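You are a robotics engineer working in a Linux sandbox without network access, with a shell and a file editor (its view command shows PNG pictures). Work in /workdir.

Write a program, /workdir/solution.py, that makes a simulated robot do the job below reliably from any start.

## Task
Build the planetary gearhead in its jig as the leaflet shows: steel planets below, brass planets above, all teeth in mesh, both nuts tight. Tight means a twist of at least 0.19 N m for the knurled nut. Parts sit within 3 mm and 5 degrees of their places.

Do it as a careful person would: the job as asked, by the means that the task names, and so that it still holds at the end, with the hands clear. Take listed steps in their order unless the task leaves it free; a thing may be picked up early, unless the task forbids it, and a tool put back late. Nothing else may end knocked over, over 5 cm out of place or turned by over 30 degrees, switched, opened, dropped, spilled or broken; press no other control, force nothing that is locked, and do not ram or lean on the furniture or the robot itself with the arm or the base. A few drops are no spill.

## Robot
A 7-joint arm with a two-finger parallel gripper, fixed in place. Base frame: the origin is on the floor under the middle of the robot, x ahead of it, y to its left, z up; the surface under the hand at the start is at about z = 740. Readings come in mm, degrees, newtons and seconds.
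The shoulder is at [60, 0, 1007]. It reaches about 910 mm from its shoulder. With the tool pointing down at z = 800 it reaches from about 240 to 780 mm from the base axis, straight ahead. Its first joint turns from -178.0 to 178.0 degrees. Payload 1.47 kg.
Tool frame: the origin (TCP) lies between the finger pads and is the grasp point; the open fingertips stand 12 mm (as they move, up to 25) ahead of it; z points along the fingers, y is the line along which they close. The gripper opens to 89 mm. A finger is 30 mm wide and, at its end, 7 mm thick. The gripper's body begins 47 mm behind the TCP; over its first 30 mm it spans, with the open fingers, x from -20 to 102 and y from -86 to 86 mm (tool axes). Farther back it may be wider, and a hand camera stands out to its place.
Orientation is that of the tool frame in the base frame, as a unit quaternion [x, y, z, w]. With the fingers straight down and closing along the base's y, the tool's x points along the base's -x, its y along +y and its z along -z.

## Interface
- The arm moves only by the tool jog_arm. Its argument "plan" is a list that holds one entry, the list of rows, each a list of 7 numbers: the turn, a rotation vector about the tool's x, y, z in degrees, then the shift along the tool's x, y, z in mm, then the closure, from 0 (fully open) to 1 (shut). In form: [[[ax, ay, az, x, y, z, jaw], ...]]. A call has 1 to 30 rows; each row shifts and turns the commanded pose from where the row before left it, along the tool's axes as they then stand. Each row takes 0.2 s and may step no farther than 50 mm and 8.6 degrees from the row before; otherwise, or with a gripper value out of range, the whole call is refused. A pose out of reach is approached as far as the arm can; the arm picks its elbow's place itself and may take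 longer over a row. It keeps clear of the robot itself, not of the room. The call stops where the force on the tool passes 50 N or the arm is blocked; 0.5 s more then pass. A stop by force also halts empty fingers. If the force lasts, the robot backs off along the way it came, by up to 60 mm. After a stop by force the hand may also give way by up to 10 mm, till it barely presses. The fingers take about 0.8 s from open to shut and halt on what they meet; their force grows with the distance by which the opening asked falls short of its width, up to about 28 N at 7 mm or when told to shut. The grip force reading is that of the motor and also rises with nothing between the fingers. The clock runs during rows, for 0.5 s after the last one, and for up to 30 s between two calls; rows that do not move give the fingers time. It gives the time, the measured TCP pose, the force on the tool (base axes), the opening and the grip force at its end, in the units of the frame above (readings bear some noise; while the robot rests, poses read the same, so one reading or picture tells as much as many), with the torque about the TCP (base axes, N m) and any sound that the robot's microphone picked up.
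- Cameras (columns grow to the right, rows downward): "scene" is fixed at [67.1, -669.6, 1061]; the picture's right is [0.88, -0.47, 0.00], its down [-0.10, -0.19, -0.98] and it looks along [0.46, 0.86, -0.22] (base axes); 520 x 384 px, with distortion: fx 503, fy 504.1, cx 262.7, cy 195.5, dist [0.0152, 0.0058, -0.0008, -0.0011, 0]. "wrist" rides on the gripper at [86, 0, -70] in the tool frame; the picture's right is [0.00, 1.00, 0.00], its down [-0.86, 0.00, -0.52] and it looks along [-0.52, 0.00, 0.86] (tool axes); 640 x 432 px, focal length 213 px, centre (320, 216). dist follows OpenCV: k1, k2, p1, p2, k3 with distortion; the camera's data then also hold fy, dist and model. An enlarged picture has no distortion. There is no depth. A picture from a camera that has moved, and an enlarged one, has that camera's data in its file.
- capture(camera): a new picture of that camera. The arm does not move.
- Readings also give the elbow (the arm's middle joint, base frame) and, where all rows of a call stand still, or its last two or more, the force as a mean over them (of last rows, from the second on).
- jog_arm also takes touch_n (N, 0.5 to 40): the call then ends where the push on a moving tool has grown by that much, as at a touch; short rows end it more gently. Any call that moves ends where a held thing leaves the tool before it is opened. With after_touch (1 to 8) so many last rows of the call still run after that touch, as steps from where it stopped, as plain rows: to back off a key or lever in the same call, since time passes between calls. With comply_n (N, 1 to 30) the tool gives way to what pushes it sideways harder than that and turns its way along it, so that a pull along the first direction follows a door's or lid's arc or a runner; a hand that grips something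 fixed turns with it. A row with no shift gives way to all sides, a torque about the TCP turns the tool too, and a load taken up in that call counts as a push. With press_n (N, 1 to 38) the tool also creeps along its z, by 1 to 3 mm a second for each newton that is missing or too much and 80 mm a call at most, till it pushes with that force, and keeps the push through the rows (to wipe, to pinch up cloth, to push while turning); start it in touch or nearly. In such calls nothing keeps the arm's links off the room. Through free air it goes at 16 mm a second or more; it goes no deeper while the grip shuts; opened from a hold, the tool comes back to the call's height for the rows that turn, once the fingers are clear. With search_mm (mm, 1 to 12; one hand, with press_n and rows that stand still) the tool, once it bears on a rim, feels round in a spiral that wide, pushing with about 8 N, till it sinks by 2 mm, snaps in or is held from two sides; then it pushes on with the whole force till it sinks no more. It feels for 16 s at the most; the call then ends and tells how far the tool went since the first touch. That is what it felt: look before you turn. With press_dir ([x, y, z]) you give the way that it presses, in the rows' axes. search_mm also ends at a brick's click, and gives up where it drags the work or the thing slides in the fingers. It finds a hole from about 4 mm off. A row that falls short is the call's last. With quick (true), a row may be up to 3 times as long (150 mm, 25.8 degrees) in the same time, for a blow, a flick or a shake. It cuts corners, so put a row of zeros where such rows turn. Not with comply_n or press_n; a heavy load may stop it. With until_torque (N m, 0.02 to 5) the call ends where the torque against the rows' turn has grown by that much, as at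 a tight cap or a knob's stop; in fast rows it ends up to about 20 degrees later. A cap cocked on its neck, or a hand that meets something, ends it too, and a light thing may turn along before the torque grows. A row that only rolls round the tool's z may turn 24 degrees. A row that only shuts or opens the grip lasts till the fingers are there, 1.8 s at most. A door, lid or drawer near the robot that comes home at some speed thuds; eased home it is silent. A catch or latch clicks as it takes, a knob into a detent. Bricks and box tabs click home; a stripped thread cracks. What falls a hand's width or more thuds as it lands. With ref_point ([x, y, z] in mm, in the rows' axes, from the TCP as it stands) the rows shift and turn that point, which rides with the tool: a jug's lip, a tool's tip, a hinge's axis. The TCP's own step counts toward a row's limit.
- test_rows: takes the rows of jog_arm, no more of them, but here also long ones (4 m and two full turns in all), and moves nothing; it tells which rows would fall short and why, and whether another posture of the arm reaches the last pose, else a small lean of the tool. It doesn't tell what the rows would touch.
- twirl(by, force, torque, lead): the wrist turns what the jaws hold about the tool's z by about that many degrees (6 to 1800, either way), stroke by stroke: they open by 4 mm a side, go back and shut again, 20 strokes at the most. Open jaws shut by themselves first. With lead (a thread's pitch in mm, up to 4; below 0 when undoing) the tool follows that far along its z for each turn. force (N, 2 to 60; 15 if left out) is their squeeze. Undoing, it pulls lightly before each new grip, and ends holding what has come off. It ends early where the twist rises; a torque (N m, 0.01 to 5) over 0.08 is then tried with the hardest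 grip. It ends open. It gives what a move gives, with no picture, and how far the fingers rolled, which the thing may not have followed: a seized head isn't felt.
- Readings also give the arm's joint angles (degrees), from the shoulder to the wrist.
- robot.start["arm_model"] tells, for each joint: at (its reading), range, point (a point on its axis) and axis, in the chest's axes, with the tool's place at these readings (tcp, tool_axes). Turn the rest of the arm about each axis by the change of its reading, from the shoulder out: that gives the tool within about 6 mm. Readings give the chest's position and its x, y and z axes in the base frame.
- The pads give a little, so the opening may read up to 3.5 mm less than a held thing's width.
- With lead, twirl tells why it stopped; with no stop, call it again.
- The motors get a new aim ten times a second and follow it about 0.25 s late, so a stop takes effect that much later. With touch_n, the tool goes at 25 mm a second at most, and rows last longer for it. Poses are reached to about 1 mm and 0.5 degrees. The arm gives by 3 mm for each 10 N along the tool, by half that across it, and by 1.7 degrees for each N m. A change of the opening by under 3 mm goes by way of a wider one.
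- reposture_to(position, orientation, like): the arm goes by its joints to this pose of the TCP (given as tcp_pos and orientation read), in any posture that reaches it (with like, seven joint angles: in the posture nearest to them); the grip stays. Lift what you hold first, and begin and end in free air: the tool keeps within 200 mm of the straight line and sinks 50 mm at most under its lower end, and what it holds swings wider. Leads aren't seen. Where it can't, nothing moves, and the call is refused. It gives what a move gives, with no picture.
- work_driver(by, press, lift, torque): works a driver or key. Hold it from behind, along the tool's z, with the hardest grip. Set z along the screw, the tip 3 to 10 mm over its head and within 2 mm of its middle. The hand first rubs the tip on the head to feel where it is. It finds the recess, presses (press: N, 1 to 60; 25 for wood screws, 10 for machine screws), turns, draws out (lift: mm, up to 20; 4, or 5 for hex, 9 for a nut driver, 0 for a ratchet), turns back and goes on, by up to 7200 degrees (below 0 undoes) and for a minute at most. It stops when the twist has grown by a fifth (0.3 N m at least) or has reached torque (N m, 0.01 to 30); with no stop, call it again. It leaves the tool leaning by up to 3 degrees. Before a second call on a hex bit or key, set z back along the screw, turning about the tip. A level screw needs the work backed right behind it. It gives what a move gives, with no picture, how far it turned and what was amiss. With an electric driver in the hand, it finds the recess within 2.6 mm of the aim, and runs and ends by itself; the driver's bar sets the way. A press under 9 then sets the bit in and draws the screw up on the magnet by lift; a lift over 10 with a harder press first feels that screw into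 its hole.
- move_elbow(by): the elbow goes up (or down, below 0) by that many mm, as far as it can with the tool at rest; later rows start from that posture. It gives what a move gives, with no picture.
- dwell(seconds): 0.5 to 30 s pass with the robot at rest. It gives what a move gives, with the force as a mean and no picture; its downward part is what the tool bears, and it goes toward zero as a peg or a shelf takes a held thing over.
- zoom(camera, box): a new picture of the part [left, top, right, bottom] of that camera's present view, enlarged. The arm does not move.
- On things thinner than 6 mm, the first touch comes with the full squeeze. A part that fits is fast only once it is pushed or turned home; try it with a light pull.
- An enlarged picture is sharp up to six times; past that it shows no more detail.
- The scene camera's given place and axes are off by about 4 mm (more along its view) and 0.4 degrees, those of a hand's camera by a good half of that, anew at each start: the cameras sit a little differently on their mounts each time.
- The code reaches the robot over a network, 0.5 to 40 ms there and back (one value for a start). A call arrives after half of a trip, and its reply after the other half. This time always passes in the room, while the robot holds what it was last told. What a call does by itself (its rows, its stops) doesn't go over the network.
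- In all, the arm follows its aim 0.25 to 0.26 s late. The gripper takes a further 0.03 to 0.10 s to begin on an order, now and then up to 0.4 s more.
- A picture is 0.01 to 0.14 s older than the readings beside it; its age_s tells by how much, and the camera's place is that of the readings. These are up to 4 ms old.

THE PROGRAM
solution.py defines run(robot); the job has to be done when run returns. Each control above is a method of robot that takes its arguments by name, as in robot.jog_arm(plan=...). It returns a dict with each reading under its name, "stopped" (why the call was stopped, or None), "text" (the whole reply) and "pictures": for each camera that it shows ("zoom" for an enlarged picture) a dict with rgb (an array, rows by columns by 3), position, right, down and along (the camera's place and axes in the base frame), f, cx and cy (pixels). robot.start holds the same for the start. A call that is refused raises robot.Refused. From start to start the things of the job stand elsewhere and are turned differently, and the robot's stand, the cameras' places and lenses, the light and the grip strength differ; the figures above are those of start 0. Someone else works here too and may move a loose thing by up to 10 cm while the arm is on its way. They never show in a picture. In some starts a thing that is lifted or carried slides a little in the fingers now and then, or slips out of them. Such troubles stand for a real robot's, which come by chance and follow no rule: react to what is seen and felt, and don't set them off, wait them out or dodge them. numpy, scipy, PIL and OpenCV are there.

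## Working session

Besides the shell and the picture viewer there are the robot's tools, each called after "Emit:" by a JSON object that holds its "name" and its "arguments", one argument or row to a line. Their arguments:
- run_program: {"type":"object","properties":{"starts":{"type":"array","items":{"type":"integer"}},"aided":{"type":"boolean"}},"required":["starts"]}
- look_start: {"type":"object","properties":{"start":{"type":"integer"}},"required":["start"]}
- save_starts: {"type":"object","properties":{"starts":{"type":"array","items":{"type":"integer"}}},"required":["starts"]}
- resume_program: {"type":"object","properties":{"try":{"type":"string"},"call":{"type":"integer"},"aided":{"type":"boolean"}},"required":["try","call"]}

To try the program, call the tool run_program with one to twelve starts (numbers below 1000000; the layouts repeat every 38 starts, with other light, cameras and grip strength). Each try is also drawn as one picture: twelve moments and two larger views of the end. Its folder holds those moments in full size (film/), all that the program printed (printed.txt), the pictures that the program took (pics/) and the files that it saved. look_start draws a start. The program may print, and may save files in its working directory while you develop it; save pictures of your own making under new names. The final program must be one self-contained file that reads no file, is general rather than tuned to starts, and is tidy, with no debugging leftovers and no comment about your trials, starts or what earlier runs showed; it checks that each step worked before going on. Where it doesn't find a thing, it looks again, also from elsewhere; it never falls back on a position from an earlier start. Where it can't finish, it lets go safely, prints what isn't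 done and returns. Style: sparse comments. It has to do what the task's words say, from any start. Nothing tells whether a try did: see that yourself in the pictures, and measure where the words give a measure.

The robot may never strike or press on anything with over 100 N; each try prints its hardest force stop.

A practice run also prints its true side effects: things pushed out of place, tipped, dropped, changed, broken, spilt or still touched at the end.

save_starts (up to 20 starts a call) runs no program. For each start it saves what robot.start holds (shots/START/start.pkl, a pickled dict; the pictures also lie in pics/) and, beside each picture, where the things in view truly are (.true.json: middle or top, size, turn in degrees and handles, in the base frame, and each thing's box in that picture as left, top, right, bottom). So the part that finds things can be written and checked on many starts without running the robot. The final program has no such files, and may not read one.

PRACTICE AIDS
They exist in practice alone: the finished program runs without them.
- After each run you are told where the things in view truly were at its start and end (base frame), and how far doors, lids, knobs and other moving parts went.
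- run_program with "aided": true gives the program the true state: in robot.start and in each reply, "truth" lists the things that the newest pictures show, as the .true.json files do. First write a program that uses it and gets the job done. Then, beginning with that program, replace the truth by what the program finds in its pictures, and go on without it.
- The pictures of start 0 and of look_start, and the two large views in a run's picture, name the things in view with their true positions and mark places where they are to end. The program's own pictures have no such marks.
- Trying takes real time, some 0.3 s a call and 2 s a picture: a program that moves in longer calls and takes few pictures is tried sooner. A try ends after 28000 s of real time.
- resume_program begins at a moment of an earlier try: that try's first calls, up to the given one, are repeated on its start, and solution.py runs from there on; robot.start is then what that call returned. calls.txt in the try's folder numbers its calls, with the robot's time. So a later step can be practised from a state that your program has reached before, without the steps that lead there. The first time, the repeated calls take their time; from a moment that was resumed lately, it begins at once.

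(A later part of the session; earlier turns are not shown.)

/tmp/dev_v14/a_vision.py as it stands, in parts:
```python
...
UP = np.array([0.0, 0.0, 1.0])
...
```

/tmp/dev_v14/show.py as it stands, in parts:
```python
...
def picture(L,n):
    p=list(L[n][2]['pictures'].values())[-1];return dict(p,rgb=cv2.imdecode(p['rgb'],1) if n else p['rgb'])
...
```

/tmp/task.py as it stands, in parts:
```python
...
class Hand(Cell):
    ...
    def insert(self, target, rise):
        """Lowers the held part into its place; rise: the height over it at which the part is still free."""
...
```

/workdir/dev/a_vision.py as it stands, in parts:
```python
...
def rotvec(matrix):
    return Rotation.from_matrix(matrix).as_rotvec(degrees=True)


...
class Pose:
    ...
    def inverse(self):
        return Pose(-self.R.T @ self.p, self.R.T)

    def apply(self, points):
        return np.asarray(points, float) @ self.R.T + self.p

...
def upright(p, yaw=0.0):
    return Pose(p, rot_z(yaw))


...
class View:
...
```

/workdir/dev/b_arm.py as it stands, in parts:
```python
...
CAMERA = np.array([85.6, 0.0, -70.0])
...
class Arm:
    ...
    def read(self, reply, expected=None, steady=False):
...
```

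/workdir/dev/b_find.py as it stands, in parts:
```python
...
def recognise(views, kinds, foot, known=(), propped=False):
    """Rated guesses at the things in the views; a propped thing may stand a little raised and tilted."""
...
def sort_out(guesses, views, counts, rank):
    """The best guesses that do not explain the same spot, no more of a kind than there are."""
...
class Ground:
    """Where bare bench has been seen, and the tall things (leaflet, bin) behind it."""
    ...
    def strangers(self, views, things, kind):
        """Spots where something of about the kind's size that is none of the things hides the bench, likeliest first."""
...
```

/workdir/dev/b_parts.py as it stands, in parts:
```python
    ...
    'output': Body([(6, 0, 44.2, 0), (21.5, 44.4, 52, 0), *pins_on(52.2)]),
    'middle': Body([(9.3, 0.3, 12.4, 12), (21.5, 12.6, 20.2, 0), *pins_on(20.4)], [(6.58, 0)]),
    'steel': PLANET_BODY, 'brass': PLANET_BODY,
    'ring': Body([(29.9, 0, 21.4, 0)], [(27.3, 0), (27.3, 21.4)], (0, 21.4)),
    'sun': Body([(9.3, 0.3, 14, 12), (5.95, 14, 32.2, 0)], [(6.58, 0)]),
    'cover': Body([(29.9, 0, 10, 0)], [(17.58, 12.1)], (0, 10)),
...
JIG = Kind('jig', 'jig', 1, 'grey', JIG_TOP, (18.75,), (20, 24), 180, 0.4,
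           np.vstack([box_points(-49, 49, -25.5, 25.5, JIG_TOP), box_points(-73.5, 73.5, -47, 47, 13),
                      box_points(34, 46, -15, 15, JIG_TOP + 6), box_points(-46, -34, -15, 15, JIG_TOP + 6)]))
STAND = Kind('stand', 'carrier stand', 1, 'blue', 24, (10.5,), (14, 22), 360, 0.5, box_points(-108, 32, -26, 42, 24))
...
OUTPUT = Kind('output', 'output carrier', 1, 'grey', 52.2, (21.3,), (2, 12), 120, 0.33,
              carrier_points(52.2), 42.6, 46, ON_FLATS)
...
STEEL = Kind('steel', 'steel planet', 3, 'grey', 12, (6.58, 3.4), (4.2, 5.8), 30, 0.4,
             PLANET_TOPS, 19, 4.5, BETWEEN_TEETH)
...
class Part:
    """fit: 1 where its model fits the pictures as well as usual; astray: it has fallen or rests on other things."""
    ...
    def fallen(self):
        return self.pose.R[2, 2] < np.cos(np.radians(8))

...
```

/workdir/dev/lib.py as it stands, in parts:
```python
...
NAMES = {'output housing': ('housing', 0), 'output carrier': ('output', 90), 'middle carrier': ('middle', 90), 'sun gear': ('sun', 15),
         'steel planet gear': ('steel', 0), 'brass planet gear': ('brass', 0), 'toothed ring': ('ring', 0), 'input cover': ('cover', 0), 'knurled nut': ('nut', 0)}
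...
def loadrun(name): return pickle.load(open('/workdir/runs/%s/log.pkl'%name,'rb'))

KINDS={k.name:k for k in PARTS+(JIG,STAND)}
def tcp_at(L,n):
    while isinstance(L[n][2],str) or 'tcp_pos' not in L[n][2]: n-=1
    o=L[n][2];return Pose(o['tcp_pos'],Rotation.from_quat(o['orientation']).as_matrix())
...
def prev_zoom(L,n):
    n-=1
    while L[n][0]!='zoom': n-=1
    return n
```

View /tmp/a.png

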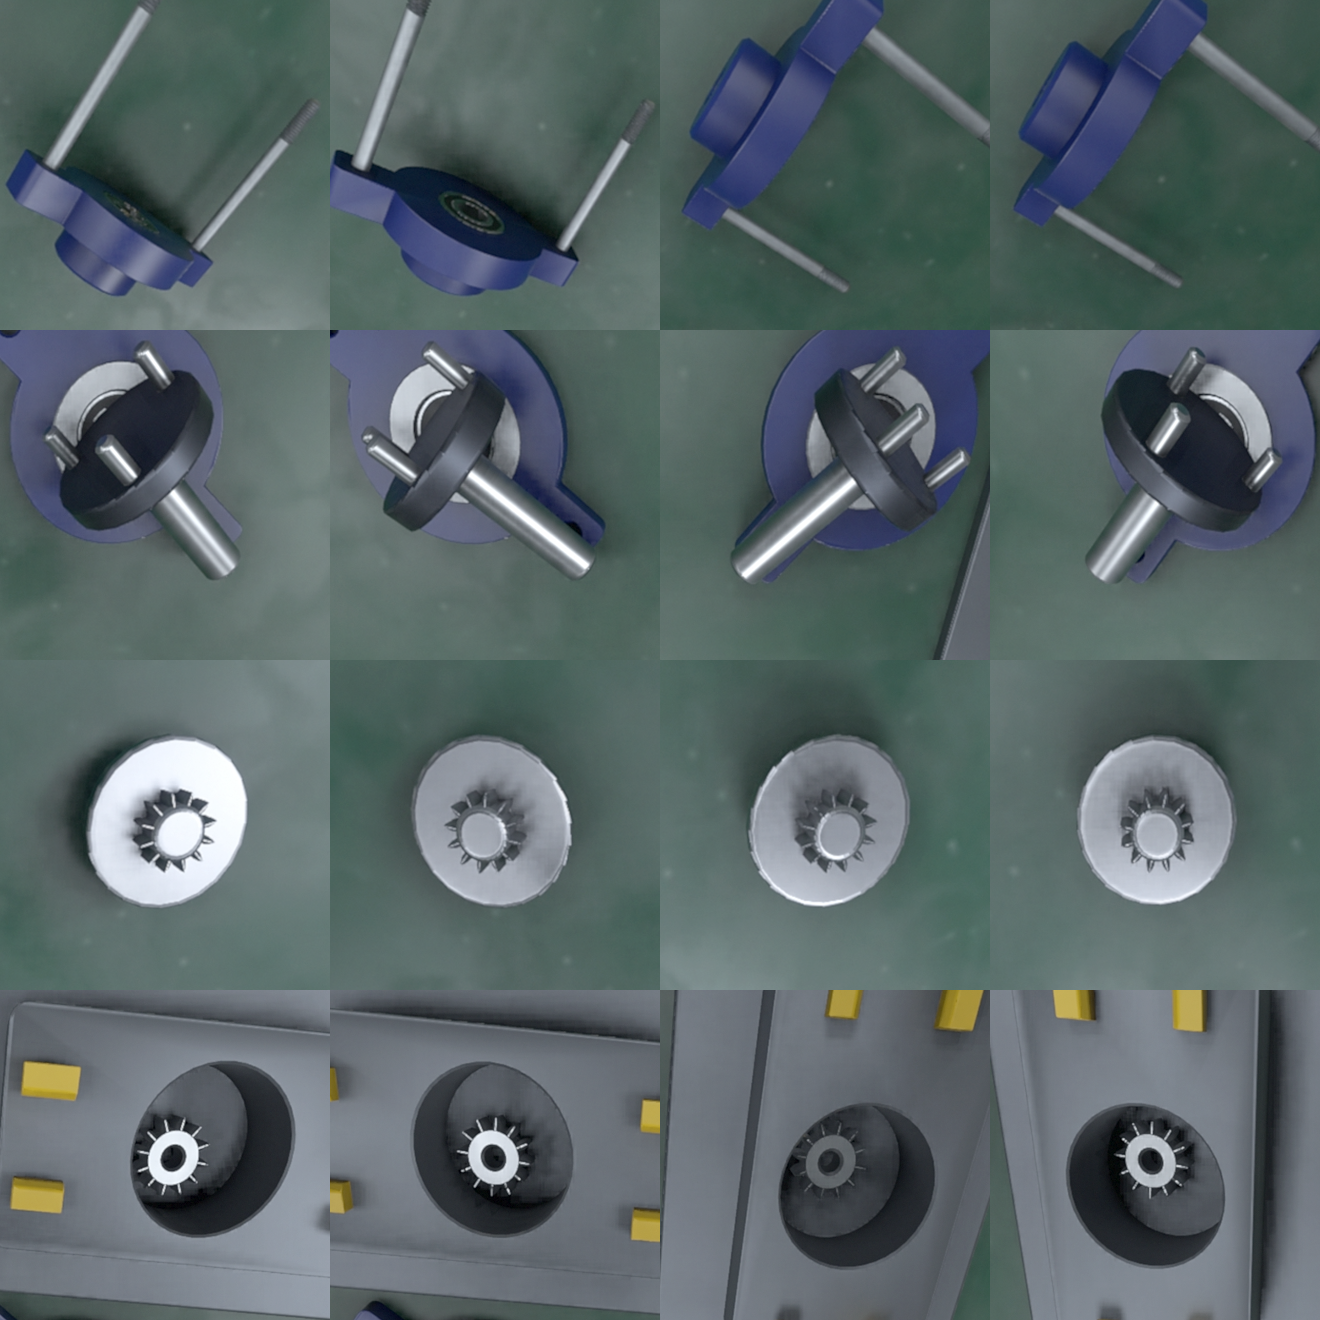

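```bash
cd /workdir; sed -i "s/\*pins_on(20.4)\], \[(6.58, 0)\])/*pins_on(20.4)], [(5.7, 0)])/; s/(5.95, 14, 32.2, 0)\], \[(6.58, 0)\])/(5.95, 14, 32.2, 0)], [(5.7, 0)])/" dev/b_parts.py
cat > /tmp/s.py <<'E'
exec(open('/workdir/dev/lib.py').read())
ims=[]
for r in ('016_start0','016_start9','016_start13'):
    L,F=loadrun(r)
    for f in [f for f in F if f[0]=='sweep']:
        ns=[f[2]]
        while len(ns)<14: ns.insert(0,prev_zoom(L,ns[0]))
        v0=View(picture(L,f[2]),np.zeros(6));m=v0.told.inverse()*Pose(f[3],f[4]);mount=np.r_[m.p,rotvec(m.R)]
        views=[View(picture(L,n),mount) for n in ns]
        off=np.array(L[0][2]['pictures']['wrist']['position'])-tcp_at(L,0).apply(CAMERA)
        T={}
        for n in ns:
            for t in L[n][2]['truth']: T[(t['name'],tuple(t['centre']))]=t
        things=[Part(JIG,Pose(f[5],f[6]))];fallen=[]
        for t in T.values():
            p=np.array(t['centre'],float)+off
            if t['name'] in NAMES:
                k=KINDS[NAMES[t['name']][0]]
                if t['tilt']<3: things.append(Part(k,upright(p-UP*t['size'][2]/2,t['yaw']+NAMES[t['name']][1])))
                else: fallen.append((k,p,t['tilt']))
        things+=sort_out(recognise(views,[STAND],740),views,{STAND:1},lambda p:p.fit)
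        g=Ground();t0=time.time()
        print(r,len(things),'fallen',len(fallen))
        for k in (STEEL,OUTPUT):
            S=g.strangers(views,things,k)
            print(' ',k.name,'%.1fs'%(time.time()-t0),[(lambda j:'%s:%d'%(fallen[j][0].name,np.linalg.norm((fallen[j][1]-s)[:2])) if np.linalg.norm((fallen[j][1]-s)[:2])<45 else str(s[:2].round()))(int(np.argmin([np.linalg.norm((p-s)[:2]) for _,p,_ in fallen]))) for s in S])
        print('   missed',[(k.name,p.round(),t) for k,p,t in fallen if min(np.linalg.norm((p-s)[:2]) for s in S)>25])
E
python3 /tmp/s.py
```

```text
016_start0 6 fallen 11
  steel 2.5s ['nut:2', 'nut:1', 'brass:3', 'brass:5', 'brass:4', 'steel:4', 'steel:4', 'sun:6']
  output 5.2s ['housing:5', 'nut:2', 'nut:1', 'sun:6', 'brass:3', 'cover:2', 'middle:1', 'brass:4', 'brass:5', 'steel:4', 'steel:4']
   missed []
016_start0 6 fallen 11
  steel 2.6s ['steel:4', 'nut:5', 'brass:5', 'brass:4', 'brass:1', 'sun:9', 'steel:3', 'nut:2', '[558. -80.]', '[170. 338.]', '[326. 249.]', '[ 166. -339.]', '[262. 280.]', '[197. 307.]', '[ 459. -341.]', '[295.  -1.]', '[174. 428.]', '[295. 246.]', '[ 534. -399.]', '[361. 325.]', '[600. -94.]', '[332. 367.]', '[ 191. -181.]', '[ 459. -598.]', '[516. -93.]', '[191. 638.]', '[306. -27.]', '[283.  25.]', '[ 164. -206.]']
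  output 5.6s ['cover:7', 'nut:5', 'housing:24', 'nut:3', 'steel:4', 'brass:5', 'brass:4', 'sun:9', 'brass:1', '[ 206. -292.]', 'steel:3', '[182.  88.]', '[190.  47.]', '[184.  12.]', '[228. 158.]', '[558. -80.]', '[180. 359.]', '[295. 246.]', '[326. 249.]', '[197. 307.]', '[174. 428.]', '[ 166. -339.]', '[ 459. -341.]', '[262. 280.]', '[295.  -1.]', '[ 534. -399.]', '[361. 325.]', '[600. -94.]', '[332. 367.]', '[ 191. -181.]', '[ 459. -598.]', '[516. -93.]', '[191. 638.]', '[306. -27.]', '[283.  25.]', '[ 164. -206.]']
   missed [('middle', array([ 682., -331.,  756.]), 180)]
016_start9 9 fallen 8
  steel 2.1s ['steel:1', 'nut:3', 'nut:1', 'sun:7', 'steel:4', 'output:27', 'brass:4', '[240. 159.]', '[240.  37.]', '[ 227. -172.]', '[242.  84.]']
  output 4.3s ['output:27', 'ring:12', 'nut:3', 'nut:1', 'steel:1', 'sun:7', 'steel:4', '[240. 159.]', '[240.  37.]', 'brass:4', '[ 227. -172.]', '[242.  84.]']
   missed [('output', array([357.,  59., 760.]), 85)]
016_start9 9 fallen 8
  steel 2.6s ['steel:3', 'sun:7', 'brass:3', 'steel:7', 'nut:2', 'output:27', 'nut:0', '[169. 344.]', '[ 168. -333.]', '[406.  -8.]', '[430. 233.]', '[445. 353.]', '[189. 599.]', '[244. 146.]', '[595. 102.]', '[201. 556.]', '[194. 488.]', '[304.  43.]', '[207. 619.]', '[ 223. -180.]', '[ 171. -146.]', '[ 171. -649.]', '[ 238. -254.]', '[539.  99.]']
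  output 5.5s ['ring:14', 'sun:7', 'nut:3', 'output:27', 'nut:2', 'brass:3', 'steel:3', '[ 204. -289.]', 'steel:7', '[406.  -8.]', '[203.   7.]', '[209.  72.]', '[204. 292.]', '[200.  99.]', '[ 168. -333.]', '[169. 344.]', '[445. 353.]', '[189. 599.]', '[244. 146.]', '[430. 233.]', '[595. 102.]', '[201. 556.]', '[194. 488.]', '[304.  43.]', '[207. 619.]', '[ 223. -180.]', '[ 171. -146.]', '[ 171. -649.]', '[ 238. -254.]', '[539.  99.]']
   missed [('output', array([357.,  59., 760.]), 85)]
016_start13 10 fallen 7
  steel 2.0s ['sun:5', 'nut:1', 'nut:9', 'middle:0', '[476.   8.]', '[332. -38.]']
  output 4.1s ['middle:2', 'ring:18', 'nut:1', 'sun:5', 'housing:16', 'nut:9', '[476.   8.]', '[332. -38.]']
   missed [('output', array([440.,  47., 765.]), 72)]
016_start13 10 fallen 7
  steel 2.0s ['nut:9', 'sun:6', 'nut:4', '[430. 102.]', '[445. 208.]', '[195. 624.]', '[168. 508.]', 'middle:1', '[368.  67.]', '[334.  74.]', '[196. 665.]', '[479.  12.]', 'ring:20', '[551. 152.]', '[169. 582.]']
  output 4.3s ['ring:17', 'middle:0', 'nut:4', 'nut:9', 'sun:6', 'middle:25', '[460. 317.]', '[430. 102.]', '[195. 624.]', '[445. 208.]', '[168. 508.]', '[368.  67.]', '[334.  74.]', '[196. 665.]', '[479.  12.]', '[551. 152.]', '[169. 582.]']
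   missed [('housing', array([638., 456., 770.]), 90), ('output', array([440.,  47., 765.]), 72)]
```

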